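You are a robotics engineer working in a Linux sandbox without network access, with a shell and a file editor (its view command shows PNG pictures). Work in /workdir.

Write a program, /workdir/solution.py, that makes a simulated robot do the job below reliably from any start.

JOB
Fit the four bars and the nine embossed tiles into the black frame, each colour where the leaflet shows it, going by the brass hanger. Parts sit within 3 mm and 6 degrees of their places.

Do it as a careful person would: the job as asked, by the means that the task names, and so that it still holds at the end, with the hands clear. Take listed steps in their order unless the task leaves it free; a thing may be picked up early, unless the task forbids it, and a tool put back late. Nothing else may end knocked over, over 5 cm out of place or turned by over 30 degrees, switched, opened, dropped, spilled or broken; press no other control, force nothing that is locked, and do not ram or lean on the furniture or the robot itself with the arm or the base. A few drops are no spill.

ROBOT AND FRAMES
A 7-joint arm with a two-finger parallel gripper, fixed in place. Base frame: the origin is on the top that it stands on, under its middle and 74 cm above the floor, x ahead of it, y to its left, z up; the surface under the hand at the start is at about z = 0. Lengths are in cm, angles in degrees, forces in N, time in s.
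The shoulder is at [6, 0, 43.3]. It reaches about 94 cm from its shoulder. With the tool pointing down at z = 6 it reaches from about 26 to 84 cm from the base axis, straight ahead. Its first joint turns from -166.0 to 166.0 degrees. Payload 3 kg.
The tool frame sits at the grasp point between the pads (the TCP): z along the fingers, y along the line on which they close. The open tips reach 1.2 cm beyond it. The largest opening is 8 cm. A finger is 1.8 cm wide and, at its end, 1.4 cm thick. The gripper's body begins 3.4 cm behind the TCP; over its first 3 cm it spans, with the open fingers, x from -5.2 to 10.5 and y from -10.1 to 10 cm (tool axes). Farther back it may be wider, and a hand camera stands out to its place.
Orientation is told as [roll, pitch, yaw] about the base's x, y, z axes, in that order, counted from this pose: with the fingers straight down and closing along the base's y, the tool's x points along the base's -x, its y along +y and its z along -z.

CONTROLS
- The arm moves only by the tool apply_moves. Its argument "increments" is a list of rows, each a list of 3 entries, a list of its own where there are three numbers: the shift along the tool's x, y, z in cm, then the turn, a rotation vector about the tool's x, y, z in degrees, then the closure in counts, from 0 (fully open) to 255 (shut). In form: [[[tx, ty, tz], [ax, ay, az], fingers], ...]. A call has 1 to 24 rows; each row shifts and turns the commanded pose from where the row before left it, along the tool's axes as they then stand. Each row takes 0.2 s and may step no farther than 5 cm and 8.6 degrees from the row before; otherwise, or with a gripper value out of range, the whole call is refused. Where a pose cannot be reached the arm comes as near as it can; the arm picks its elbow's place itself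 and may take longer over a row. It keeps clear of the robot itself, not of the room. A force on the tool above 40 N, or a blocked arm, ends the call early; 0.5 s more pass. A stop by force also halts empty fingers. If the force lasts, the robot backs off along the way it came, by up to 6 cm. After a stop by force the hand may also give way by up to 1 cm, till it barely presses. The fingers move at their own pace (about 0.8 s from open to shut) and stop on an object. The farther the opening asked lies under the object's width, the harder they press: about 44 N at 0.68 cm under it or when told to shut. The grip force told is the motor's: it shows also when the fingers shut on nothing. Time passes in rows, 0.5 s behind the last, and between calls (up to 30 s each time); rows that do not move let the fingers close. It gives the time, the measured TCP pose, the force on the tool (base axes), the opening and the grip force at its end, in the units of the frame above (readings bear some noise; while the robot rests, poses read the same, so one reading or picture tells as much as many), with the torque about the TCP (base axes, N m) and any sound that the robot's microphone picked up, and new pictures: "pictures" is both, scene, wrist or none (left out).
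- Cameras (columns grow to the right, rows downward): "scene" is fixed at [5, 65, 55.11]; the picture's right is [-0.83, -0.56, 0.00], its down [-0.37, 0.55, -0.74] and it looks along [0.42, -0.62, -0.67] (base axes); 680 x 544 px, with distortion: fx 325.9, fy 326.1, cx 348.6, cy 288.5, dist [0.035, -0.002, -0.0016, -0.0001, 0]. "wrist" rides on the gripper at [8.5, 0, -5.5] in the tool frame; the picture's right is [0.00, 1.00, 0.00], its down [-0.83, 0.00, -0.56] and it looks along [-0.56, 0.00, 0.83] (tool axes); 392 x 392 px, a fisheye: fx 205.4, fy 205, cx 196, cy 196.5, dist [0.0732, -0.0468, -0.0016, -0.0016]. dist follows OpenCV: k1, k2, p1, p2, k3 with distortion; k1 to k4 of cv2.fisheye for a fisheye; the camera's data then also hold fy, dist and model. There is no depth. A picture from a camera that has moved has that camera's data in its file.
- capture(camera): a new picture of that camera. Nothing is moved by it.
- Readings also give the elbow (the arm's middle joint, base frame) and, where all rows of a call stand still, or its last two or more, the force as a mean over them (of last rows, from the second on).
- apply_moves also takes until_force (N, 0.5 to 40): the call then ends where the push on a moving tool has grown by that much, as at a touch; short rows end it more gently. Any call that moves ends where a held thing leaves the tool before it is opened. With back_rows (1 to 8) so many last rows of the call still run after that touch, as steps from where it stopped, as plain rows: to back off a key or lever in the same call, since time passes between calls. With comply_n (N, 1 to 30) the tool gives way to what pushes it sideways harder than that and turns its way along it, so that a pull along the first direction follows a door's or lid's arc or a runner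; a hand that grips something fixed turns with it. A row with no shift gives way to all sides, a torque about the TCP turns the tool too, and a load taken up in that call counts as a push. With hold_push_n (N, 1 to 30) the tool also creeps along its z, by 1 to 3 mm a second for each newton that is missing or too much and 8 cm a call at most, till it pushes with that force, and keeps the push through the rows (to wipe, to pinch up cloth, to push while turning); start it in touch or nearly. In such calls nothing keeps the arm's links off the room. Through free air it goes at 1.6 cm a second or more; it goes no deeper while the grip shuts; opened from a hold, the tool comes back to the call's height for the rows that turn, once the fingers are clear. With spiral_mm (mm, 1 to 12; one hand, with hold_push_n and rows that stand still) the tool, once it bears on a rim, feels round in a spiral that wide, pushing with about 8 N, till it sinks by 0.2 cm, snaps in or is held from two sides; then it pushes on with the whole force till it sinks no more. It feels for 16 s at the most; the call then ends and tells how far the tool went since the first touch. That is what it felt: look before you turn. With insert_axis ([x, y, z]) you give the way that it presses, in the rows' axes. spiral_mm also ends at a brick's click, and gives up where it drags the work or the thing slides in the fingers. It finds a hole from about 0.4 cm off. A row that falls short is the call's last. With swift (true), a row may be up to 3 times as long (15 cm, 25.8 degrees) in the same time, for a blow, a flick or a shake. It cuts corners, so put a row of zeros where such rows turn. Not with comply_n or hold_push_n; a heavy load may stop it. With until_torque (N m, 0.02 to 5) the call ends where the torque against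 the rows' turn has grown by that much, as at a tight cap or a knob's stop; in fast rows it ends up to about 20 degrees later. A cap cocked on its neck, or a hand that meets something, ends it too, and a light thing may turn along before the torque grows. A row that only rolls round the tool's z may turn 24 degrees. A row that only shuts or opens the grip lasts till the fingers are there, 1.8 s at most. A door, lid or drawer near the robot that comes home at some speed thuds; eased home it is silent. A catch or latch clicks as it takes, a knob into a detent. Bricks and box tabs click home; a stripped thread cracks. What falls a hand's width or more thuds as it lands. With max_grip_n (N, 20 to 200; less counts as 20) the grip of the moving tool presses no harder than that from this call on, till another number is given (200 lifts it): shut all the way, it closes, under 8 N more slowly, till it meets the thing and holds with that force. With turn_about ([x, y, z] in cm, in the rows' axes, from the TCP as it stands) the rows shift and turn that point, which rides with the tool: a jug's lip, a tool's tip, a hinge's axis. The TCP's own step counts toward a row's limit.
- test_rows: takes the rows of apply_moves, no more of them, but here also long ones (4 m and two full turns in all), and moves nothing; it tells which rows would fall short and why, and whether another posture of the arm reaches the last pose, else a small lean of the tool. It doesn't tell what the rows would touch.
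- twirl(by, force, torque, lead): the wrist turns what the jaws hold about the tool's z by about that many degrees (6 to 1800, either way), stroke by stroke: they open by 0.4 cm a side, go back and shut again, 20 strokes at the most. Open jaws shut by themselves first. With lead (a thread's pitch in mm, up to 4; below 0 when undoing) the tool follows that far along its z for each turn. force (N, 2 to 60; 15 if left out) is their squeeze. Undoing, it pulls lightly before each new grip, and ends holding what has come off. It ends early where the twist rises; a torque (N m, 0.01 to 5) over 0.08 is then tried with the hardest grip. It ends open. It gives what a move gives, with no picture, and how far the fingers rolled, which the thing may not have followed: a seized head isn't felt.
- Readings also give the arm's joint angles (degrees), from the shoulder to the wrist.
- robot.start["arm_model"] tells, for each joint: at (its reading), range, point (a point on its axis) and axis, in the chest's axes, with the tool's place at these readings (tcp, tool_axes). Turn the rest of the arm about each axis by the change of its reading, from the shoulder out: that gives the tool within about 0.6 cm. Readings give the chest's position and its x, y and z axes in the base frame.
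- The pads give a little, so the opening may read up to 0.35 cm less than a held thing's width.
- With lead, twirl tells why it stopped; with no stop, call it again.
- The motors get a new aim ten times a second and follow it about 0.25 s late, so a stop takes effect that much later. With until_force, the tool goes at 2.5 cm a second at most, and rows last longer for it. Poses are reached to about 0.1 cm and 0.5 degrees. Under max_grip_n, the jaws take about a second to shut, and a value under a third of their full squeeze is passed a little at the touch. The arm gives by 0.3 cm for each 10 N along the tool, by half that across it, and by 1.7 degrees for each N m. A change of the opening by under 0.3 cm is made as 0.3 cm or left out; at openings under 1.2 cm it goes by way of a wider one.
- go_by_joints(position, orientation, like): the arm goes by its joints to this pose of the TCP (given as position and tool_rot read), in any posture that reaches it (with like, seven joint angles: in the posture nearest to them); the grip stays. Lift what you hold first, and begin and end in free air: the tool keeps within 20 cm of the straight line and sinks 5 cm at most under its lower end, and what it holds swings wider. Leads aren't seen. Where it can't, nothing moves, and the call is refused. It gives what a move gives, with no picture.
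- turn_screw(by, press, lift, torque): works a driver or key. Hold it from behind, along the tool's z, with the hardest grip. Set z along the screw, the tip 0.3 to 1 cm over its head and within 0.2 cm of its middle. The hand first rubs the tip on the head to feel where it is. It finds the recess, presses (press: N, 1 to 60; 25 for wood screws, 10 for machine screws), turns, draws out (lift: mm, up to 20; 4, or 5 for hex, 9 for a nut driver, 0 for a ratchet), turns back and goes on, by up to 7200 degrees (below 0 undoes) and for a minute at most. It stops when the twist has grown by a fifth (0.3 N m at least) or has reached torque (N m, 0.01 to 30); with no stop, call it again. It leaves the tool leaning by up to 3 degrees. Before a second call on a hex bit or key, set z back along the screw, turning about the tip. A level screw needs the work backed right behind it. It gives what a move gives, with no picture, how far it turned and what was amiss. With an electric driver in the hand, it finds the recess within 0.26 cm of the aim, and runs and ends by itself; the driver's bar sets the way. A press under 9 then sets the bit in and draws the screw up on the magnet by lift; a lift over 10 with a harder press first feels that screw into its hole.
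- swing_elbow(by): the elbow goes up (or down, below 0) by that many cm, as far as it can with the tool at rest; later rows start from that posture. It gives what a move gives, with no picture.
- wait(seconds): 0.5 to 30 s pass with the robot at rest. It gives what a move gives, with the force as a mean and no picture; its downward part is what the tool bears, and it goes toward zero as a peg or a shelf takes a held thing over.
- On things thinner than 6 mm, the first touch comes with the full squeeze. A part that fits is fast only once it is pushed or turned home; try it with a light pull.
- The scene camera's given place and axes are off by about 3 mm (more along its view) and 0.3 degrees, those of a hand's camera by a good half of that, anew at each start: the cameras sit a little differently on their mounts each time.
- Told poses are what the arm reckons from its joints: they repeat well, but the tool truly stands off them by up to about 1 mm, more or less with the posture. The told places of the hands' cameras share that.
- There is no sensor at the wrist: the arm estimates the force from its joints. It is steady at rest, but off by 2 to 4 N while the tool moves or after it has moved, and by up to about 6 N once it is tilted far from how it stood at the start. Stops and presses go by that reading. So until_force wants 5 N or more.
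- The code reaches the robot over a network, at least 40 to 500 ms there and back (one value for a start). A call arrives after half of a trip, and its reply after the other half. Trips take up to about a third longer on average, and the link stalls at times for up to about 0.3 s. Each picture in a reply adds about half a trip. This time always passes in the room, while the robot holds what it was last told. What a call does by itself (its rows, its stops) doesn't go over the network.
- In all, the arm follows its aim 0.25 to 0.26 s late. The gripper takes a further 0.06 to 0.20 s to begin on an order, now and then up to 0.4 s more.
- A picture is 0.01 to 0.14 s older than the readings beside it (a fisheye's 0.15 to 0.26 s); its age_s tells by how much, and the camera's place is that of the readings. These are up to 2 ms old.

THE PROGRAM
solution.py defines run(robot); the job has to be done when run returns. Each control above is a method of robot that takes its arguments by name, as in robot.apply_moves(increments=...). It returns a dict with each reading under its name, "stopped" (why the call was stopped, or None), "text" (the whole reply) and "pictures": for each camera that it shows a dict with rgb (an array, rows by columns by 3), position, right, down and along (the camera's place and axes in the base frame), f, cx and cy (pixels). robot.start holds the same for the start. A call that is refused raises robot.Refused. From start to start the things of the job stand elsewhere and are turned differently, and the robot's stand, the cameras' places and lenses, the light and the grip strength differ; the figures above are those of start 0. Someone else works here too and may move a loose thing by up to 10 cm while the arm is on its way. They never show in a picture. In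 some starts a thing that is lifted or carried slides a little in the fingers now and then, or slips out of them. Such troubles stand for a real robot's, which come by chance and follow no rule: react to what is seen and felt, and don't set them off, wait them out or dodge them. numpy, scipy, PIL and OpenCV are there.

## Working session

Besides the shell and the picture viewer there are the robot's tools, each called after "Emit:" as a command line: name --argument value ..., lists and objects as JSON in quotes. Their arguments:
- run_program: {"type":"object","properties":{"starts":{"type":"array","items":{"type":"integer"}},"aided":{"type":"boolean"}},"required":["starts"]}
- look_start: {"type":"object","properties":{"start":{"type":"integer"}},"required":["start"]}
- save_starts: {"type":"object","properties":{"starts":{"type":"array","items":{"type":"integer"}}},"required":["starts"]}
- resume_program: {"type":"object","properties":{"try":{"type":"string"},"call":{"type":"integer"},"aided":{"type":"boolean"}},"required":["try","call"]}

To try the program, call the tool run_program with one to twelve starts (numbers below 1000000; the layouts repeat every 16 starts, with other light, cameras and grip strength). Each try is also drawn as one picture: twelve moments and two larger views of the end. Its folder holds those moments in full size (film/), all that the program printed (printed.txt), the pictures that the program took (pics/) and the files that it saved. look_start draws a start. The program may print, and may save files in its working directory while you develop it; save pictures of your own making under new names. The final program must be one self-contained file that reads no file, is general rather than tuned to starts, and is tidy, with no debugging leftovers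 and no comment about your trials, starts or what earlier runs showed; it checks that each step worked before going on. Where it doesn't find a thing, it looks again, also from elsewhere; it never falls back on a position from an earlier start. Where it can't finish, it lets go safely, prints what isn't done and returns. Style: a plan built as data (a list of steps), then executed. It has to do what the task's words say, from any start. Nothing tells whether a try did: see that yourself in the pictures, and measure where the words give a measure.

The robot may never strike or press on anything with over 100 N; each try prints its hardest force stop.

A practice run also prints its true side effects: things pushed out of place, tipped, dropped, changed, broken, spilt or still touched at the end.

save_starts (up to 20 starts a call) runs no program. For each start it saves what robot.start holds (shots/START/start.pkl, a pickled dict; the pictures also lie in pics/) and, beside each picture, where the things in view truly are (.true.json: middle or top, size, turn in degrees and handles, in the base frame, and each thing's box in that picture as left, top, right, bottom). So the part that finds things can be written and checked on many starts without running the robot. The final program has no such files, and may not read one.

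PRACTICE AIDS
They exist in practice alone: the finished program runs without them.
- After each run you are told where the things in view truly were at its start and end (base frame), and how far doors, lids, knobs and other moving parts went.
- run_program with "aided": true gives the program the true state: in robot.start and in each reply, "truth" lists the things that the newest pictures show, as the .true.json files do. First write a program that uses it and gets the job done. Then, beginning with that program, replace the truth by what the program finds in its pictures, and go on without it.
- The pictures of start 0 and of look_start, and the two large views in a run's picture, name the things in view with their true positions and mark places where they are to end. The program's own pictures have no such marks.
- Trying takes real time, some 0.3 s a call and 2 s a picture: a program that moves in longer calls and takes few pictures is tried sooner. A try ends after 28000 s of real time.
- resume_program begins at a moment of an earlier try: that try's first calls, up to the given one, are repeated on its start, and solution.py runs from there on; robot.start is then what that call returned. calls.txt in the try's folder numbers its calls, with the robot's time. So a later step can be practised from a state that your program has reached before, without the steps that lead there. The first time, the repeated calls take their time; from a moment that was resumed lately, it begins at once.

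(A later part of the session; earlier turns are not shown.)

```bash
cd /workdir; cat runs/011_start0/notes.txt | head -200; wc -l src/*.py
```

```text
   5     leaflet [48.14 19.83  0.82 -0.73 29.5   2.36] 0.97
  13     hanger [0.14 0.02 0.02 0.02]
  13     frame 4 [30.49 17.74  0.01 -0.01 -0.06  1.64] 0.97 [-0.04 -0.18  0.12  0.2   0.06  0.09]
  13     red tile [40.48 -5.37  1.82 -1.9   1.16 55.57] [0.66]
  13     orange tile [ 41.91 -14.26   2.06  -5.02   0.34  13.18] [0.47]
  13     yellow tile [ 31.27 -20.21   1.72  16.25  -6.54  57.8 ] [0.44]
  13     green tile [ 21.33 -13.56   1.81  -1.45   1.27   1.57] [0.59]
  13     teal tile [21.12 -6.07  1.7  -3.23  8.74 -1.1 ] [0.52]
  13     blue tile [28.41  1.83  1.76 -2.38 -3.43  2.72] [0.55]
  13     purple tile [32.93 -6.94  1.85 -2.65 -0.17 33.57] [0.63]
  13     pink tile [20.94  1.62  1.79 -3.47  2.67  2.08] [0.49]
  13     dark bar [30.16 50.14  1.37  2.33  2.74 96.61] [0.2  0.14]
  13     pale bar [ 25.25  45.84   1.55  -1.38  -2.05 104.17] [0.3  0.13]
  13     dark bar [20.9  40.82  1.37 -1.97 -2.64 99.74] [0.14]
  13     pale bar [ 40.58  47.     1.82  -0.02   0.4  113.19] [0.13]
  13     silver tile [ 37.9    3.69   1.84  -1.44 -13.95   3.04] [0.16]
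  16     hanger [ 0.31 -0.   -0.    0.01]
  16     cells [1.   1.   1.   1.   1.   1.   1.   0.99 1.  ] 0.4 0.05
  17     dark bar [0.  0.  0.9 0.  0.  0. ] 2.6 0.05 51.2
  18       seen [-0.05 -0.06  0.05  0.85  0.14  0.04] 0.4 [ 75.  30.  -4. 146.  -6.   2. -23.]
  25       grip [ 0.05  0.05 -0.04  0.06 -0.05 -0.02] 0.47
  25       frame [-0.    0.05  0.01  0.04  0.11  0.04] 0.91
  28         e True [ 0.02 -0.01 -0.03 -0.    0.1   0.02] [-0.3  0.3  0.4] [-0.22  0.06  0.11]
  29         e True [ 0.05 -0.06 -0.02 -0.    0.1   0.02] [-0.6 -0.3  0.2] [-0.19 -0.01  0.07]
  30         e True [ 0.04 -0.08 -0.04 -0.01 -0.09 -0.12] [-0.5  0.   0.6] [-0.04 -0.01  0.03]
  31         e True [ 0.04 -0.04 -0.07 -0.11  0.01 -0.1 ] [-1.4  0.1  1.2] [-0.16 -0.09 -0.08]
  32         e True [ 0.05  0.01 -0.03 -0.11  0.08  0.19] [0.  2.1 0.9] [-0.27 -0.06 -0.04]
  33       in (1, -1) True 0.05 0.1 [-1.9  1.8  2.2]
  36       frame [ 0.32  0.08 -0.   -0.06 -0.03 -0.14] 0.94
  36       seat dark bar [-0.08 -0.01  0.18  0.2   0.52 -0.17] 0.87
  37     dark bar [0.  0.  0.9 0.  0.  0. ] 2.6 0.05 78.8
  38       seen [ 0.02 -0.01 -0.02 -0.54 -0.09 -0.01] 0.32 [ 52.  40.  10. 120. -11.  23. -26.]
  45       grip [ 0.07  0.03 -0.05 -0.17 -0.35 -0.26] 0.37
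  45       frame [ 0.    0.02  0.    0.07 -0.05 -0.05] 0.91
  48         e True [ 0.05  0.01 -0.03  0.25 -0.14  0.07] [-0.3  0.6  1.3] [-0.31  0.03  0.23]
  49         e True [ 0.    0.03 -0.04  0.25 -0.04  0.1 ] [0.1 0.7 1.5] [-0.22 -0.02  0.07]
  50         e True [ 0.01 -0.01 -0.08 -0.06  0.19 -0.05] [-0.7  0.5  0.8] [-0.17 -0.1   0.22]
  51         e True [ 0.03  0.08 -0.08 -0.16  0.19 -0.05] [-1.7  0.7  0.9] [-0.31 -0.04  0.14]
  52         e True [ 0.06 -0.02 -0.04 -0.16 -0.   -0.17] [-0.7 -0.1  0.4] [-0.07 -0.05 -0.01]
  53       in (1, -1) True 0.05 0.08 [-0.8  0.3  1.7]
  56       frame [ 0.23  0.06 -0.01 -0.03  0.04  0.27] 0.97
  56       seat dark bar [-0.07 -0.04  0.13  0.05  0.51  0.08] 0.91
  57     pale bar [0.  0.  0.9 0.  0.  0. ] 2.6 0.05 105.5
  58       seen [ 0.17 -0.03 -0.19  0.05  0.23 -0.09] 0.77 [ 62.  34.   3. 134. -18.  11. -22.]
  65       grip [-0.13  0.03 -0.02  0.1   0.2  -0.14] 0.51
  65       frame [-0.    0.02 -0.02 -0.01 -0.01 -0.29] 0.92
  68         e True [ 0.03 -0.07 -0.08 -0.3   0.11  0.12] [-0.8  2.2  1.8] [-0.28  0.06  0.1 ]
  69         e True [ 0.09 -0.05 -0.08 -0.3   0.11  0.12] [-0.6  1.6  1.9] [-0.34  0.05  0.05]
  70         e True [ 0.07 -0.06 -0.06 -0.   -0.03  0.05] [-0.5  1.2  1.9] [-0.29  0.05  0.01]
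  71         e True [ 0.06 -0.07 -0.04 -0.   -0.03  0.05] [-0.6 -0.3  1.7] [-0.11 -0.03 -0.08]
  72         e True [ 0.03 -0.05 -0.12 -0.1  -0.1  -0.1 ] [-1.   2.   0.6] [-0.35 -0.17  0.08]
  73       in (1, 1) True 0.05 0.1 [0.3 1.2 1. ]
  76       frame [ 0.13  0.22  0.02  0.02 -0.03  0.15] 0.94
  76       seat pale bar [-0.01 -0.02 -0.02  0.12 -0.48 -0.1 ] 0.95
  77     pale bar [0.  0.  0.9 0.  0.  0. ] 2.6 0.05 133.2
  78       seen [ 0.22 -0.27 -0.4   0.04  0.19  0.16] 0.75 [ 41.  42.  12. 115. -19.  25. -47.]
  85       grip [-0.2   0.06  0.13 -0.02 -0.34 -0.17] 0.55
  85       frame [-0.    0.01  0.01 -0.03  0.03  0.1 ] 0.92
  88         e True [ 0.01  0.    0.04 -0.09  0.1  -0.23] [-0.8  0.7  2.6] [-0.05 -0.23 -0.05]
  89         e True [ 0.    0.01  0.03 -0.09  0.12 -0.13] [-2.3 -0.1  2.4] [-0.07 -0.31 -0.04]
  90         e True [-0.02 -0.02  0.   -0.19  0.15  0.06] [-1.2  0.7  1.1] [-0.3 -0.2  0. ]
  91         e True [ 0.01 -0.02  0.   -0.09  0.15  0.06] [ 0.2 -0.5  1.3] [-0.2  -0.14 -0.07]
  92         e True [-0.01  0.01 -0.01  0.01 -0.04 -0.12] [0.3 1.1 1.3] [-0.25  0.    0.05]
  93       ## 93 apply_moves stopped in row 5: the force on the tool changed by as much as was asked; the commanded pose now lies on the row's line, as far alo
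  93       in (1, 1) False 0.05 0.5 [-1.1  1.   1.4]
  96       in (1, 1) True 0.05 -0.02 [0.8 1.2 1. ]
  99       frame [ 0.2   0.21 -0.01  0.01 -0.01  0.23] 0.94
  99       seat pale bar [-0.01  0.02 -0.03 -0.02 -0.07 -0.1 ] 0.95
 100     red tile [0. 0. 1. 0. 0. 0.] 5.4 0.5 171.1
 101       seen [ 0.15  0.04 -0.12  1.74 -0.35  0.78] 0.83 [ -1.  25.  -3. 159.  15.  -4.  17.]
 108       grip [ 0.04  0.04  0.12  0.24  1.19 -0.2 ] 0.75
 108       frame [ 0.   -0.   -0.02 -0.    0.02 -0.13] 0.91
 111         e True [-0.04  0.01  0.06  0.05 -0.1  -0.13] [0.1 1.4 0.7] [-0.3  -0.17  0.19]
 112         e True [-0.02 -0.04  0.06  0.06 -0.11 -0.03] [0.  1.7 1.2] [-0.17 -0.08  0.12]
 113         e True [-0.08 -0.04  0.    0.26  0.18  0.22] [-0.3  0.6  0.5] [ 0.06 -0.22 -0.04]
 114         e True [-0.01  0.02  0.01  0.16  0.09  0.11] [0.3 1.4 0.6] [ 0.04 -0.01 -0.05]
 115         e True [-0.    0.08  0.05 -0.04 -0.02  0.11] [-0.7  1.   1.3] [-0.17 -0.12 -0.05]
 116       in (-1, -1) True 0.7 -0.04 [-0.5 -0.7  2.3]
 119       frame [-0.09 -0.19 -0.02 -0.05  0.03 -0.3 ] 0.94
 119       seat red tile [-0.06 -0.07 -0.04 -0.21  1.22  0.33] 0.89
 120     yellow tile [0. 0. 1. 0. 0. 0.] 5.4 0.5 196.6
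 121       seen [ 0.14  0.03 -0.15 -0.38  2.74  0.33] 0.62 [-72.  27.  23. 154.  -4.  16. -14.]
 128       grip [ 0.43 -0.04 -0.24 -0.37 -0.38  0.32] 0.51
 128       frame [-0.02 -0.02  0.05  0.06 -0.03  0.05] 0.76
 131         e True [-0.05 -0.05  0.04 -0.2   0.1  -0.14] [-0.1  0.5  0.9] [-0.1  -0.1   0.15]
 132         e True [-0.01 -0.02  0.07 -0.2   0.1  -0.14] [0.1 0.9 1.3] [-0.04  0.04  0.1 ]
 133         e True [-0.07  0.    0.03 -0.03 -0.01  0.07] [-0.4  0.2  1. ] [-0.09 -0.08  0.05]
 134         e True [-0.06 -0.02  0.05 -0.03 -0.01  0.07] [-1.   1.2 -0.1] [-0.21  0.01  0.04]
 135         e True [-0.03 -0.04  0.1  -0.23  0.12  0.14] [0.2 0.3 0.8] [-0.25 -0.03  0.1 ]
 136       ## 136 apply_moves stopped in row 3: the force on the tool changed by as much as was asked; the commanded pose now lies on the row's line, as far alo
 136       in (-1, -1) False 0.3 0.49 [-0.2 -0.4  1.7]
 139       ## 139 apply_moves stopped in row 2: the force on the tool changed by as much as was asked; the commanded pose now lies on the row's line, as far alo
 139       in (-1, -1) False 0.3 0.49 [-1.1 -0.2  2.5]
 142       grip [ 0.08 -0.02 -0.08 -0.05 -1.45  0.14] 0.47
 142       frame [-0.    0.02  0.01  0.01 -0.    0.02] 0.78
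 145         e True [ 0.01  0.   -0.01  0.06 -0.17  0.04] [-0.4  0.5 -0.1] [-0.13 -0.22  0.23]
 146         e True [-0.03 -0.    0.02  0.06 -0.17  0.04] [ 0.5  0.7 -0.6] [ 0.03 -0.04  0.19]
 147         e True [-0.    0.05 -0.01  0.33  0.07 -0.32] [-0.4  0.6  0.7] [ 0.06 -0.04  0.03]
 148         e True [-0.01 -0.    0.02  0.32 -0.04 -0.23] [-0.2  0.7  1.4] [-0.01  0.11  0.  ]
 149         e True [-0.01  0.03  0.02  0.31 -0.33  0.02] [ 0.1  0.9 -0.3] [-0.23  0.07  0.14]
 150       ## 150 apply_moves stopped in row 4: the force on the tool changed by as much as was asked; the commanded pose now lies on the row's line, as far alo
 150       in (-1, -1) False 0.3 0.36 [0.6 0.6 1.4]
 153       ## 153 apply_moves stopped in row 2: the force on the tool changed by as much as was asked; the commanded pose now lies on the row's line, as far alo
 153       in (-1, -1) False 0.3 0.35 [0.  1.2 1.6]
 156       grip [ 0.03 -0.   -0.02  0.2  -0.4  -0.  ] 0.5
 156       frame [ 0.02  0.02  0.02  0.01 -0.   -0.01] 0.79
 159         e True [ 0.02  0.03  0.08  0.07 -0.07  0.14] [-0.8  0.4  0.5] [ 0.01 -0.08  0.07]
 160         e True [ 0.03  0.05  0.07  0.07 -0.07  0.14] [-1.1  0.6  0.4] [ 0.01 -0.04  0.02]
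 161         e True [ 0.01  0.01  0.05 -0.08  0.02 -0.09] [0.5 0.7 0.7] [-0.17  0.14  0.06]
 162         e True [-0.02  0.06  0.04 -0.08  0.02 -0.09] [ 0.5  0.9 -0.5] [-0.17 -0.06  0.03]
 163         e True [ 0.03  0.    0.03  0.23  0.18 -0.19] [0.8 0.1 0.8] [-0.12  0.05 -0.02]
 164       ## 164 apply_moves stopped in row 4: the force on the tool changed by as much as was asked; the commanded pose now lies on the row's line, as far alo
 164       in (-1, 1) False 0.3 0.31 [-1.   0.9  1.1]
 167       ## 167 apply_moves stopped in row 2: the force on the tool changed by as much as was asked; the commanded pose now lies on the row's line, as far alo
 167       in (-1, 1) False 0.3 0.28 [-0.5 -0.6  3.7]
 170       grip [-0.04 -0.04  0.03  0.06  0.15  0.11] 0.47
 170       frame [-0.02 -0.03 -0.01 -0.01 -0.   -0.01] 0.77
 173         e True [ 0.05 -0.06 -0.02 -0.29 -0.31  0.14] [-0.3 -0.2  1.6] [ 0.03 -0.16  0.09]
 174         e True [-0.02 -0.07 -0.01 -0.29 -0.31  0.14] [-0.4 -0.1  0.8] [ 0.17 -0.09  0.01]
 175         e True [-0.01 -0.02 -0.05 -0.15 -0.31  0.13] [0.3 0.8 0.4] [-0.13 -0.01 -0.08]
 176         e True [ 0.03 -0.09 -0.03 -0.15 -0.31  0.13] [-0.6  1.   0.5] [-0.07 -0.16  0.01]
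 177         e True [-0.   -0.02 -0.04  0.05 -0.27  0.08] [-0.5  0.3  0.9] [ 0.05 -0.04  0.  ]
 178       ## 178 apply_moves stopped in row 4: the force on the tool changed by as much as was asked; the commanded pose now lies on the row's line, as far alo
 178       in (-1, 1) False 0.3 0.35 [-0.1  0.   2.5]
 181       ## 181 apply_moves stopped in row 2: the force on the tool changed by as much as was asked; the commanded pose now lies on the row's line, as far alo
 181       in (-1, 1) False 0.3 0.34 [0.5 0.2 2.8]
 184       grip [ 0.05  0.01 -0.    0.1  -0.09 -0.02] 0.49
 184       frame [ 0.03  0.01  0.02  0.02 -0.    0.01] 0.77
 187         e True [-0.07 -0.03  0.03 -0.05  0.    0.02] [-0.6 -0.1  1. ] [ 0.01 -0.19  0.07]
 188         e True [-0.09 -0.04  0.05 -0.05  0.    0.02] [0.1 0.5 0.3] [-0.21 -0.04  0.  ]
 189         e True [-0.07 -0.01 -0.02 -0.32 -0.09 -0.21] [-0.3  1.2 -0.1] [-0.24 -0.2  -0.05]
 190         e True [-0.04 -0.07  0.09 -0.32 -0.09 -0.21] [-0.1  0.9  0.3] [-0.2  -0.04  0.03]
 191         e True [-0.06 -0.07  0.   -0.13 -0.26 -0.09] [-1.   0.1  1.4] [-0.08 -0.03 -0.04]
 192       ## 192 apply_moves stopped in row 4: the force on the tool changed by as much as was asked; the commanded pose now lies on the row's line, as far alo
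 192       in (1, -1) False 0.3 0.23 [-0.3  0.8  0.6]
 195       in (1, -1) True 0.3 -0.02 [-0.1  0.8  0.4]
 198       frame [-0.18 -0.07 -0.03 -0.03  0.02 -0.52] 0.82
 198       seat yellow tile [-0.11 -0.01 -0.18  0.64  1.69 -0.41] 0.88
 199     blue tile [0. 0. 1. 0. 0. 0.] 5.4 0.5 311.6
 200       seen [ 0.24  0.02 -0.1   2.52  2.   -1.  ] 0.78 [ 61.  30. -28. 161. 132.  13. -99.]
 207       grip [ 0.35  0.04 -0.32 -0.21  1.94 -0.05] 0.46
 207       frame [-0.01  0.01 -0.    0.02 -0.   -0.  ] 0.93
 210         e True [-0.02 -0.05 -0.01 -0.36  0.27  0.45] [-0.6 -0.1  0.7] [-0.03 -0.21  0.25]
 211         e True [ 0.02 -0.02 -0.03 -0.36  0.27  0.45] [-0.7  0.7  0.9] [-0.06 -0.13  0.09]
 212         e True [ 0.02 -0.07 -0.02 -0.17  0.17  0.34] [-0.5  0.4  2.3] [-0.17  0.01  0.08]
 213         e True [-0.   -0.09 -0.02 -0.08  0.16  0.24] [1.2 0.4 2.8] [-0.18  0.   -0.04]
 214         e True [-0.02 -0.05 -0.14 -0.17  0.15  0.29] [0.7 1.4 4. ] [-0.26 -0.25  0.07]
 215       ## 215 apply_moves stopped in row 2: the force on the tool changed by as much as was asked; the commanded pose now lies on the row's line, as far alo
 215       in (-1, 1) False 0.3 0.75 [-0.5  0.3  3.1]
 218       ## 218 apply_moves stopped in row 2: the force on the tool changed by as much as was asked; the commanded pose now lies on the row's line, as far alo
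 218       in (-1, 1) False 0.3 0.75 [-0.3  0.2  3.6]
 221       grip [-0.07 -0.01  0.16  0.03 -1.31  0.02] 0.67
 221       frame [-0.03 -0.03  0.01 -0.   -0.   -0.1 ] 0.91
 224         e True [-0.09 -0.03  0.03 -0.05  0.1  -0.26] [-0.4  0.2  1.4] [-0.18  0.    0.2 ]
 225         e True [-0.12 -0.06  0.05 -0.15  0.11 -0.17] [0.1 1.9 1.6] [-0.16  0.19  0.02]
 226         e True [-0.07 -0.03  0.05 -0.11  0.11 -0.28] [-1.3  0.5  0.7] [-0.02 -0.05  0.05]
 227         e True [-0.11 -0.07  0.1  -0.11  0.1  -0.38] [-0.6  0.6  0. ] [-0.06 -0.07  0.01]
 228         e True [-0.07 -0.06 -0.02 -0.01  0.04 -0.33] [-0.5  1.3  1.2] [-0.16 -0.01 -0.03]
 229       in (-1, 1) True 0.5 0.01 [-0.4  1.   0.7]
 232       frame [-0.04 -0.21 -0.01 -0.02 -0.02 -0.25] 0.94
 232       seat blue tile [-0.05  0.11 -0.1   0.79  0.94 -0.69] 0.85
 233     green tile [ 0.41  0.    1.25  0.   20.    0.  ] 5.4 0.5 358.8
 234       seen [ 0.05 -0.04 -0.19 -1.85  2.08 -1.4 ] 0.48 [ 44.  39. -44. 163.  69.  26. -71.]
 241       grip [-0.18  0.07  0.14  0.01 -0.46 -0.11] 0.64
 241       frame [-0.01  0.01 -0.02  0.05 -0.06  0.08] 0.92
 244         e True [-0.03  0.1   0.06  0.08  0.2   0.1 ] [-0.4  0.8  0.7] [-0.09  0.04  0.24]
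 245         e True [-0.07  0.06  0.04  0.08  0.1   0.09] [1.1 0.8 0.6] [0.04 0.05 0.12]
 246         e True [-0.02  0.06 -0.    0.06 -0.16 -0.25] [0.5 0.2 2.1] [-0.16  0.08  0.11]
 247         e True [-0.02  0.05  0.02  0.32  0.23 -0.12] [0.  0.2 0.7] [-0.15  0.04 -0.02]
 248         e True [-0.06  0.07 -0.04  0.18  0.12 -0.1 ] [0.3 0.9 2.1] [-0.15 -0.09 -0.03]
 249       in (-1, -1) True 0.7 0.0 [-0.3  0.2  0.9]
 252       frame [-0.06 -0.05  0.02  0.01  0.03  0.03] 0.94
 252       seat green tile [ 0.   -0.09 -0.01  0.69  0.22 -0.38] 0.78
 253     pink tile [0. 0. 1. 0. 0. 0.] 5.4 0.5 386.5
 255       seen [ 0.18 -0.02 -0.08 -2.42  3.55  0.81] 0.59 [ -18.   24.    7.  166. -138.   10.  -55.]
 256       ## 256 apply_moves out of reach, approached as far as the arm can: row 1 (row 1: the arm would meet the robot's body; short by 1.4 cm and 2.0 degrees
 256 FAILED pink the arm fell short
 266     orange tile [ 42.05 -14.36   1.78  -1.29  -0.14  13.91] [0.53]
 266     teal tile [21.15 -5.96  1.8  -2.42  2.48  1.7 ] [0.63]
 266     purple tile [32.95 -6.91  1.89 -3.31  1.65 33.11] [0.69]
 266     pink tile [20.92  1.66  1.81 -2.5   2.92  2.45] [0.54]
 266     silver tile [38.16  3.72  1.78 -0.26 -0.32  3.15] [0.22]
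 267     pink tile [0. 0. 1. 0. 0. 0.] 5.4 0.5 414.4
 269       seen [ 0.19  0.04 -0.11 -2.4   3.25  0.09] 0.66 [ -49.   27.   27.  170. -128.   19.  -77.]
 270       ## 270 apply_moves out of reach, approached as far as the arm can: row 1 (row 1: the arm would meet the robot's body; short by 1.2 cm and 2.0 degrees
 270 FAILED pink the arm fell short
 280     orange tile [ 41.99 -14.43   1.71  -2.86  -2.05  15.31] [0.48]
 280     teal tile [21.03 -6.07  1.74 -4.59 -1.72  2.67] [0.6]
 280     purple tile [32.9  -6.96  1.74 -0.43  1.82 33.11] [0.69]
 280     pink tile [20.87  1.61  1.67 -0.71  4.33  1.17] [0.58]
 280     silver tile [37.59  4.05  1.06 16.54 -2.64  8.98] [0.18]
 281     pink tile [0. 0. 1. 0. 0. 0.] 5.4 0.5 444.8
 283       seen [ 0.14 -0.04  0.16 -0.43  2.54  0.81] 0.71 [ -58.   29.   30.  170. -125.   21.  -84.]
 284       ## 284 apply_moves out of reach, approached as far as the arm can: row 1 (row 1: the arm would meet the robot's body; short by 0.7 cm and 1.0 degrees
 284 FAILED pink the arm fell short
 294     orange tile [ 41.93 -14.25   2.01  -5.46   1.23  13.17] [0.49]
 294     teal tile [21.12 -6.01  1.75 -3.75  1.63  0.99] [0.58]
 294     purple tile [32.93 -6.9   1.85 -3.09 -0.05 32.93] [0.68]
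 294     pink tile [20.95  1.64  1.78 -3.47  3.    2.47] [0.51]
 294     silver tile [ 37.98   3.72   1.82   0.19 -10.39   2.88] [0.17]
  187 src/a_geometry.py
  315 src/b_vision.py
  103 src/c_arm.py
  192 src/d_bench.py
  277 src/e_job.py
   18 src/f_plan.py
   23 src/g_run.py
 1115 total
```

```bash
cd /workdir; cat src/a_geometry.py src/c_arm.py
```

```text
"""Builds the tile panel: four bars and nine tiles go into the frame as the leaflet shows.

Lengths are in cm, angles in degrees, poses are 4 x 4 matrices in the base frame.
"""
import heapq
import itertools
from dataclasses import dataclass

import cv2
import numpy as np
from scipy.optimize import linear_sum_assignment
from scipy.spatial.transform import Rotation

# ---------------------------------------------------------------- poses

TOOL_DOWN = np.diag([-1.0, 1.0, -1.0, 1.0])


def pose(position=(0, 0, 0), turn=(0, 0, 0)):
    """A pose from a position and a rotation vector; both may be stacks."""
    position, turn = np.broadcast_arrays(np.asarray(position, float), np.asarray(turn, float))
    out = np.zeros(position.shape[:-1] + (4, 4))
    out[..., :3, :3] = Rotation.from_rotvec(np.radians(turn)).as_matrix()
    out[..., :3, 3] = position
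    out[..., 3, 3] = 1
    return out


def spin(yaw):
    return pose(turn=(0, 0, yaw))


def inverse(T):
    return np.linalg.inv(T)


def carry(T, points):
    """Points given in the axes of T, seen from outside; T may be a stack."""
    return points @ np.swapaxes(T[..., :3, :3], -1, -2) + T[..., None, :3, 3]


def offsets(T):
    """The six numbers that pose() would make T from."""
    return np.concatenate([T[..., :3, 3], Rotation.from_matrix(T[..., :3, :3]).as_rotvec(degrees=True)], -1)


def heading(T):
    return np.degrees(np.arctan2(T[1, 0], T[0, 0]))


def tilt(T):
    return np.degrees(np.arccos(np.clip(T[2, 2], -1, 1)))


def wrap(angle, period=360):
    return (angle + period / 2) % period - period / 2


def unit(vectors):
    return vectors / (np.linalg.norm(vectors, axis=-1, keepdims=True) + 1e-12)


def tool_pose(position, yaw=0.0, pitch=0.0):
    return pose(position, (0, 0, yaw)) @ pose(turn=(0, pitch, 0)) @ TOOL_DOWN


def raised(T, height):
    return pose((0, 0, height)) @ T


def moved_to(T, x=None, z=None):
    return pose((0 if x is None else x - T[0, 3], 0, 0 if z is None else z - T[2, 3])) @ T


def levelled(T):
    return pose(T[:3, 3], (0, 0, heading(T)))


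def apart(a, b):
    return np.linalg.norm(a[:3, 3] - b[:3, 3])


def backed(T, distance):
    """A tool pose drawn back along its fingers."""
    return T @ pose((0, 0, -distance))


# ---------------------------------------------------------------- shapes

class Shape:
    """A solid made of boxes, with sample points along its edges."""

    def __init__(self, boxes, spacing=0.25):
        self.boxes = np.sort(np.array(boxes, float), axis=1)
        self.low, self.high = self.boxes[:, 0].min(0), self.boxes[:, 1].max(0)
        self.corners = np.array(list(itertools.product(*zip(self.low, self.high))))
        samples = {}
        for box, axis, sides in itertools.product(self.boxes, range(3), itertools.product((0, 1), repeat=2)):
            others = [i for i in range(3) if i != axis]
            count = max(2, round((box[1, axis] - box[0, axis]) / spacing))
            points = np.zeros((count, 3))
            points[:, axis] = np.linspace(*box[:, axis], 2 * count + 1)[1::2]
            points[:, others] = box[sides, others]
            normals = np.eye(3)[others] * (2 * np.array(sides)[:, None] - 1)
            filled = sum(self.distance(points + 0.01 * np.array(signs) @ normals) < 0
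                         for signs in itertools.product((-1, 1), repeat=2))
            for point in points[filled == 1]:
                samples[tuple(point.round(2))] = [point, np.eye(3)[axis], *normals]
        self.points, self.tangents, *self.normals = np.array(list(samples.values())).swapaxes(0, 1)

    def distance(self, points):
        """How far the points lie outside; below 0 inside."""
        over = np.maximum(self.boxes[:, 0] - points[:, None], points[:, None] - self.boxes[:, 1])
        return (np.linalg.norm(np.maximum(over, 0), axis=-1) + np.minimum(over.max(-1), 0)).min(1)

    def cast(self, origin, rays):
        """How far each ray goes till it meets the solid, and a number for the face it meets."""
        ends = (self.boxes[None] - origin) / np.where(np.abs(rays) < 1e-9, 1e-9, rays)[:, None, None]
        enter, leave = ends.min(2), ends.max(2).min(-1)
        depth = enter.max(-1)
        depth[(depth >= leave) | (depth < 0)] = np.inf
        rows, box = np.arange(len(rays)), depth.argmin(1)
        axis = enter[rows, box].argmax(-1)
        level = self.boxes[box, (rays[rows, axis] < 0).astype(int), axis]
        return depth[rows, box], 3 * np.round(20 * level) + axis


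def block(x, y, z):
    """A box from a range, or a half size, along each axis."""
    return np.array([(-side, side) if np.isscalar(side) else side for side in (x, y, z)], float).T


PITCH = 5.4          # from cell to cell; the bars lie half way between
FLOOR, RIM = 0.6, 1.8
BOARD = 0.8          # height of the boards that the loose parts lie on

TILE = Shape([block(2, 2, 1.1)])
DARK_BAR = Shape([block(8.15, 0.6, (-0.6, 0))]
                 + [block(x, 0.6, (0, 0.6)) for x in ((-8.15, -3.35), 2.05, (3.35, 8.15))])
PALE_BAR = Shape(DARK_BAR.boxes * (1, 1, -1))
WALL = [block((8.2, 8.9), 8.9, (FLOOR, RIM))] + [
    block((7.5, 8.2), y, (FLOOR, RIM)) for y in ((-8.2, -3.35), 2.05, (3.35, 8.2))]
FRAME = Shape([block(8.9, 8.9, (0, FLOOR))]
              + [carry(spin(90 * side), box).round(3) for side in range(4) for box in WALL], 0.35)
LEAFLET = Shape([block((0, 0.2), 21, (0, 30))], 1.0)
LEAFLET_LEAN = 29
LEAFLET_BULK = Shape([block((0, 15), 21, (0, 30))], 10)
STAND = Shape([block((-20, 14.6), (-13.5, 21.5), (5.5, 10)), block((-10, 13.4), 8, (10, 50))], 5)
HAND = Shape([block(2.1, 10.1, (-5.5, -3.4)), block(3.1, 10.1, (-10, -5.5)), block((-5.2, 0), 2.6, (-10, -5.4)),
              block(5.2, 5.2, (-28, -10)), block((3, 8), 0.6, (-10.5, -7))], 0.8)
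HAND_POINTS = np.concatenate([HAND.points, carry(pose((8.5, 0, -5.5), (0, -34, 0)),
                                                 Shape([block(1.5, 1.5, (-3, 0))], 0.5).points)])
FINGER = Shape([block(0.95, (0, 1.4), (-0.6, 1.2)), block(1.05, (0, 2.0), (-1.5, -0.6)),
                block(1.05, (0, 2.6), (-3.4, -1.5))], 0.2)


@dataclass(eq=False)
class Thing:
    kind: str
    shape: Shape
    pose: np.ndarray = None
    slot: np.ndarray = None     # once a part is fitted: its pose in the frame's axes

    @property
    def name(self):
        return {FRAME: "frame", LEAFLET: "leaflet", TILE: f"{self.kind} tile"}.get(self.shape, f"{self.kind} bar")

    @property
    def width(self):
        return 2 * self.shape.high[1]

    @property
    def turns(self):
        """The turns that leave it looking the same."""
        return [spin(yaw) for yaw in range(0, 360, 90 if self.shape in (TILE, FRAME) else 180)]

    def turned_like(self, T, model):
        return max((T @ turn for turn in self.turns), key=lambda turned: turned[:3, 0] @ model[:3, 0])


class Failed(Exception):
    """Something did not work out; the message says what."""


def finger_poses(tool, opening):
    return [tool @ spin(yaw) @ pose((0, opening / 2, 0)) for yaw in (0, 180)]


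# ---------------------------------------------------------------- the arm

SHOULDER = np.array([6.0, 0.0, 43.3])
YAW_MIDDLE = 45      # the middle of the wrist's range, counted from the way the arm points
FULL_OPENING = 8.0


def azimuth(T):
    x, y, _ = T[:3, 3] - SHOULDER
    return np.degrees(np.arctan2(y, x))


def cramp(T):
    """By how much the wrist comes nearer to the shoulder than the elbow likes."""
    wrist = backed(T, 20.7)[:3, 3] - SHOULDER
    inward = np.cross(T[:3, 2], np.cross(wrist * (1, 1, 0), T[:3, 2]))
    return max(0.0, 22 - np.linalg.norm(wrist - 8.8 * unit(inward)))


def yaw_and_lean(T):
    """Splits a tool pose's turn into a yaw that the wrist can wind to and the lean that is left."""
    turn = Rotation.from_matrix((T @ TOOL_DOWN)[:3, :3])
    yaw = 2 * np.degrees(np.arctan2(*turn.as_quat()[2:]))
    middle = azimuth(T) + YAW_MIDDLE
    return middle + wrap(yaw - middle), offsets(spin(-yaw) @ T @ TOOL_DOWN)[3:]


def between(start, end, step=4.5, turn=8.0):
    """Tool poses on a straight line after start, up to end."""
    (yaw0, lean0), (yaw1, lean1) = yaw_and_lean(start), yaw_and_lean(end)
    shift = end[:3, 3] - start[:3, 3]
    count = int(max(np.linalg.norm(shift) / step, (abs(yaw1 - yaw0) + np.linalg.norm(lean1 - lean0)) / turn)) + 1
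    return [pose(start[:3, 3] + t * shift, (0, 0, yaw0 + t * (yaw1 - yaw0)))
            @ pose(turn=lean0 + t * (lean1 - lean0)) @ TOOL_DOWN for t in np.arange(1, count + 1) / count]


def along(stops, **pace):
    return [T for start, end in zip(stops, stops[1:]) for T in between(start, end, **pace)]


class Arm:
    """Moves the tool to poses in the base frame and keeps the last readings."""

    def __init__(self, robot):
        self.robot = robot
        self.reading = robot.start
        self.aim = self.tool
        self.asked = FULL_OPENING

    @property
    def tool(self):
        T = pose(self.reading["position"])
        T[:3, :3] = Rotation.from_euler("xyz", self.reading["tool_rot"], degrees=True).as_matrix()
        return T @ TOOL_DOWN

    @property
    def opening(self):
        return self.reading["opening"]

    def rows(self, poses):
        closure = int(round(255 * (1 - self.asked / FULL_OPENING)))
        steps = [offsets(inverse(a) @ b).tolist() for a, b in zip([self.aim] + poses, poses)]
        return [[step[:3], step[3:], closure] for step in steps]

    def reaches(self, stops):
        try:
            answer = self.robot.test_rows(increments=self.rows(along([self.aim, *stops], step=25, turn=60)))
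        except self.robot.Refused:
            return False
        return "fall short" not in answer["text"]

    def move(self, *stops, step=4.5, turn=8.0, rest=0, picture=False, **guards):
        """Goes through the stops and rests for some rows; tells whether it got there."""
        poses = along([self.aim, *stops], step=step, turn=turn)
        poses += (poses[-1:] or [self.aim]) * rest
        while poses:
            batch, poses = poses[:24], poses[24:]
            extra = {"pictures": "wrist"} if picture and not poses else {}
            self.reading = self.robot.apply_moves(increments=self.rows(batch), **guards, **extra)
            self.aim = batch[-1]
            if self.reading["stopped"] or "out of reach" in self.reading["text"]:
                self.aim = self.tool
                return False
        if apart(self.aim, self.tool) > 0.2:
            self.aim = self.tool
        return True

    def grip(self, opening):
        self.asked = opening
        self.move(rest=1)
        self.move(rest=2)

    def unfold(self):
        """Takes up the plain posture, elbow high and wrist straight, where the tool is."""
        way, (yaw, _) = azimuth(self.aim), yaw_and_lean(self.aim)
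        turn = Rotation.from_matrix((self.aim @ TOOL_DOWN)[:3, :3]).as_euler("xyz", degrees=True)
        try:
            self.reading = self.robot.go_by_joints(position=self.aim[:3, 3].tolist(), orientation=turn.tolist(),
                                                   like=[way, 0, 0, 160, 0, 20, way - yaw])
        except self.robot.Refused:
            return
        self.aim = self.tool
```

```bash
cd /workdir; cat src/d_bench.py
```

```text
# ---------------------------------------------------------------- room to move

class Bench:
    """What is known of the things on the table, and the room that they leave the hand."""

    def __init__(self):
        self.leaflet = Thing("paper", LEAFLET)
        self.frame = Thing("dark", FRAME)
        self.parts = [Thing(kind, shape) for kind, shape in [("dark", DARK_BAR), ("pale", PALE_BAR)] * 2]
        self.parts += [Thing(colour, TILE) for colour in COLOURS]

    def put_frame(self, T):
        self.frame.pose = T
        for part in self.parts:
            if part.slot is not None:
                part.pose = T @ part.slot

    def solids(self, but=None):
        return [(thing.shape, thing.pose) for thing in [self.frame, *self.parts]
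                if thing is not but and thing.pose is not None]

    def gap(self, points, but=None):
        """How near the points come to the table and the things that lie on it."""
        nearest = points[:, 2].min()
        for shape, T in self.solids(but):
            local = (points - T[:3, 3]) @ T[:3, :3]
            local = local[((local > shape.low - 1.5) & (local < shape.high + 1.5)).all(1)]
            if len(local):
                nearest = min(nearest, shape.distance(local).min())
        return nearest

    def spare(self, tool, opening, held=None, grip=None, margin=0.15):
        """The room that the hand, and a part held at grip, have beyond their margins; below 0 means too near."""
        body = carry(tool, HAND_POINTS)
        tips = np.concatenate([carry(T, FINGER.points) for T in finger_poses(tool, opening)])
        if grip is not None:
            tips = np.concatenate([tips, carry(tool @ grip, held.shape.points)])
        everything = np.concatenate([body, tips])
        spares = [STAND.distance(everything).min() - 0.6, body[:, 2].min() - BOARD - 0.6,
                  self.gap(body, held) - 0.35 - margin, self.gap(tips, held) - margin]
        if self.leaflet.pose is not None:
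            spares.append(LEAFLET_BULK.distance(carry(inverse(self.leaflet.pose), everything)).min() - 0.9)
        return min(spares)

    def clear(self, stops, *hand, least=0.0, **margin):
        return all(self.spare(T, *hand, **margin) >= least for T in reversed(along(stops, step=2, turn=10)))

    def routes(self, start, goal, *hand):
        """Lists of stops that lead clear of everything to the goal, low and direct ones first."""
        least = min(0, self.spare(start, *hand, margin=0.5), self.spare(goal, *hand, margin=0.5)) - 0.05
        ends = np.array([start[2, 3], goal[2, 3]])
        profiles = {tuple(levels) for levels in (ends, [min(ends)] * 2, [max(ends)] * 2)}
        found = []
        for rise, lane, (first, last) in itertools.product((0, 1.5, 5), (None, 33, 29, 38), profiles):
            stops = [moved_to(start, x, first + rise) for x in (None, lane)]
            stops += [moved_to(goal, x, last + rise) for x in (lane, None)] + [goal]
            stops = [T for T, before in zip(stops, [start] + stops) if not np.allclose(T, before)] or [goal]
            way = along([start, *stops], step=4, turn=20)
            found.append((rise + 0.15 * len(way) + 0.3 * sum(map(cramp, way)), stops))
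        for _, stops in sorted(found, key=lambda entry: entry[0]):
            if self.clear([start, *stops], *hand, least=least, margin=0.5):
                yield stops

    def open_ground(self, ground):
        """Where on the ground a thing may lie: off the robot's stand and the leaflet."""
        points = ground.reshape(-1, 3)
        free = STAND.distance(points * (1, 1, 0) + (0, 0, 8)) > 1
        if self.leaflet.pose is not None:
            ahead, aside, _ = carry(inverse(levelled(self.leaflet.pose)), points).T
            free &= (ahead < -0.5) | (np.abs(aside) > 23 + ahead)
        return free.reshape(ground.shape[:-1])

    def free_spots(self, part, views):
        """Poses on level ground with room all round where a part can be set down for a while, nearest first."""
        length, width, half_height = part.shape.high + (1, 1, 0)
        patch = grid(np.linspace(-length, length, 15), np.linspace(-width, width, 7), BOARD).reshape(-1, 3)
        spots = []
        for x, y, yaw in itertools.product(range(26, 40, 2), range(-24, 70, 2), (0,) if part.shape is TILE else (0, 90)):
            points = carry(pose((x, y, 0), (0, 0, yaw)), patch)
            view = min(views, key=lambda view: abs(view.pose[1, 3] - y))
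            pixels = view.project(points)
            wood = sample(view.likeness("wood"), pixels).mean()
            if abs(wood - 0.5) > 0.46 and view.shows(pixels).all() and self.gap(points + (0, 0, 0.8), part) > 1.4:
                spots.append(pose((x, y, half_height + (BOARD if wood < 0.5 else 0)), (0, 0, yaw)))
        return sorted(spots, key=lambda T: apart(T, part.pose) + 3 * abs(T[0, 3] - 32))


# ---------------------------------------------------------------- grasps

LOOK_BACK = 6.0      # the hand looks at a part from this far behind its grasp
CARRY = {TILE: 4.0, DARK_BAR: 3.0, PALE_BAR: 3.0}     # height of a carried part's underside
ENTRY = [(-0.18, -0.18, -0.3, 1, 1),     # shifts towards the corner, depth, shares of the roll and of the pitch
         (-0.18, -0.18, 0.21, 1, 1),
         (0.14, -0.18, 0.21, 1, 1),
         (0.19, -0.18, 0.21, 1, 0),
         (0.19, 0.16, 0.21, 1, 0),
         (0.19, 0.24, 0.3, 0, 0)]


@dataclass
class Transfer:
    """A way to take a part and set it down."""
    source: np.ndarray      # the part's pose, turned so that the fingers close along its y
    hold: np.ndarray        # the open tool in the part's axes
    grip: np.ndarray        # the part in the shut tool's axes
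    goal: np.ndarray        # the part's pose when set down
    opening: float = None
    drop: float = None      # it is let go this far above the goal
    approach: list = None   # stops up to the place to look from


def holds(shape):
    """Cost, hold and grip of each way to put the pads on the sides of a part."""
    leans = [(0, pitch) for pitch in (0, 10, -10, 20, -20, 28, -28, 36, -36)]
    shifts, depths = (0, 0.8, -0.8), (1.3, 0.7)
    if shape is not TILE:
        leans += itertools.product((8, -8, 15, -15), (0, 10, -10))
        shifts, depths = shifts + (5.4, -5.4), (0.9,)
    for (roll, pitch), shift, depth in itertools.product(leans, shifts, depths):
        heel = 0.95 * np.sin(np.radians(abs(pitch)))
        if depth - heel > 0.52:
            hold = backed(pose((shift, 0, shape.high[2] - depth + heel), (0, pitch, 0)) @ TOOL_DOWN, 1.2)
            cost = 0.1 * abs(pitch) + 0.3 * abs(roll) + 1.5 * np.sqrt(abs(shift)) + 3 * (depths[0] - depth)
            yield cost, pose((0, 0, 0.012 * abs(roll)), (roll, 0, 0)) @ hold, inverse(hold)


def winding(*tools):
    """A cost for turning the wrist from each of these poses to the next, and for nearing its ends."""
    yaws = np.array([yaw_and_lean(T)[0] - azimuth(T) - YAW_MIDDLE for T in tools])
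    return np.abs(np.diff(yaws)).sum() / 200 + np.maximum(np.abs(yaws[1:]) - 135, 0).sum() / 10


def lifted(part, tool, grip):
    """The tool drawn back along its fingers till the part is at carrying height."""
    low = carry(tool @ grip, part.shape.corners)[:, 2].min()
    return backed(tool, max(CARRY[part.shape] - low, 1.5) / -tool[2, 2])


def hovering(part, goal, grip):
    """The tool with the part at carrying height over its goal."""
    return raised(goal, CARRY[part.shape] - goal[2, 3] - part.shape.low[2]) @ inverse(grip)


def release_opening(part):
    return part.width + 0.7


def lowest_drop(bench, part, goal, grip):
    """How far above its goal a part has to be let go for the fingers to clear its neighbours; None if too far."""
    for drop in (0.05, 0.3, 0.5, 0.7, 0.9):
        stops = [raised(goal, drop + height) @ inverse(grip) for height in (6, 0)]
        if bench.clear(stops, release_opening(part), part):
            return drop
    return None


def entry(part, goal, corner):
    """Poses that dip one corner of a part into its place, slide it against the two walls there and level it."""
    roll, pitch = (5, 5) if part.shape is TILE else (14, 1.6)
    x, y = corner
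    pivot = part.shape.high * (x, y, -1)
    return [goal @ pose(pivot + (x * ahead, y * aside, RIM - FLOOR - depth), (-y * roll * rolled, x * pitch * pitched, 0))
            @ pose(-pivot) for ahead, aside, depth, rolled, pitched in ENTRY]


def transfers(bench, part, goals, start, opening):
    """Ways to bring a part to one of the goals that touch nothing else, best first, each with all its stops."""
    queue, widths = [], {}
    for turn, (cost, hold, grip) in itertools.product(part.turns, holds(part.shape)):
        source = part.pose @ turn
        for goal in [goal @ turn for goal in goals for turn in part.turns]:
            tools = backed(source @ hold, LOOK_BACK), hovering(part, goal, grip)
            heapq.heappush(queue, (cost + winding(start, *tools) + 0.1 * sum(map(cramp, tools)), len(queue),
                                   Transfer(source, hold, grip, goal)))
    while queue:
        cost, number, way = heapq.heappop(queue)
        grasp = way.source @ way.hold
        look, lift = backed(grasp, LOOK_BACK), lifted(part, grasp, way.grip)
        if way.drop is None:
            if grasp.tobytes() not in widths:
                widths[grasp.tobytes()] = next((part.width + play for play in (1.4, 0.8)
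                                                if bench.clear([look, grasp], part.width + play)), None)
            way.opening = widths[grasp.tobytes()]
            way.drop = way.opening and lowest_drop(bench, part, way.goal, way.grip)
            if way.drop:
                heapq.heappush(queue, (cost + 2 * way.drop + 2 * (part.width + 1.4 - way.opening), number, way))
            continue
        way.approach = next(bench.routes(start, look, max(opening, way.opening)), None)
        carriage = next(bench.routes(lift, hovering(part, way.goal, way.grip), part.width, part, way.grip), None)
        if way.approach and carriage:
            yield way, [*way.approach, grasp, lift, *carriage, raised(way.goal, way.drop) @ inverse(way.grip)]
```

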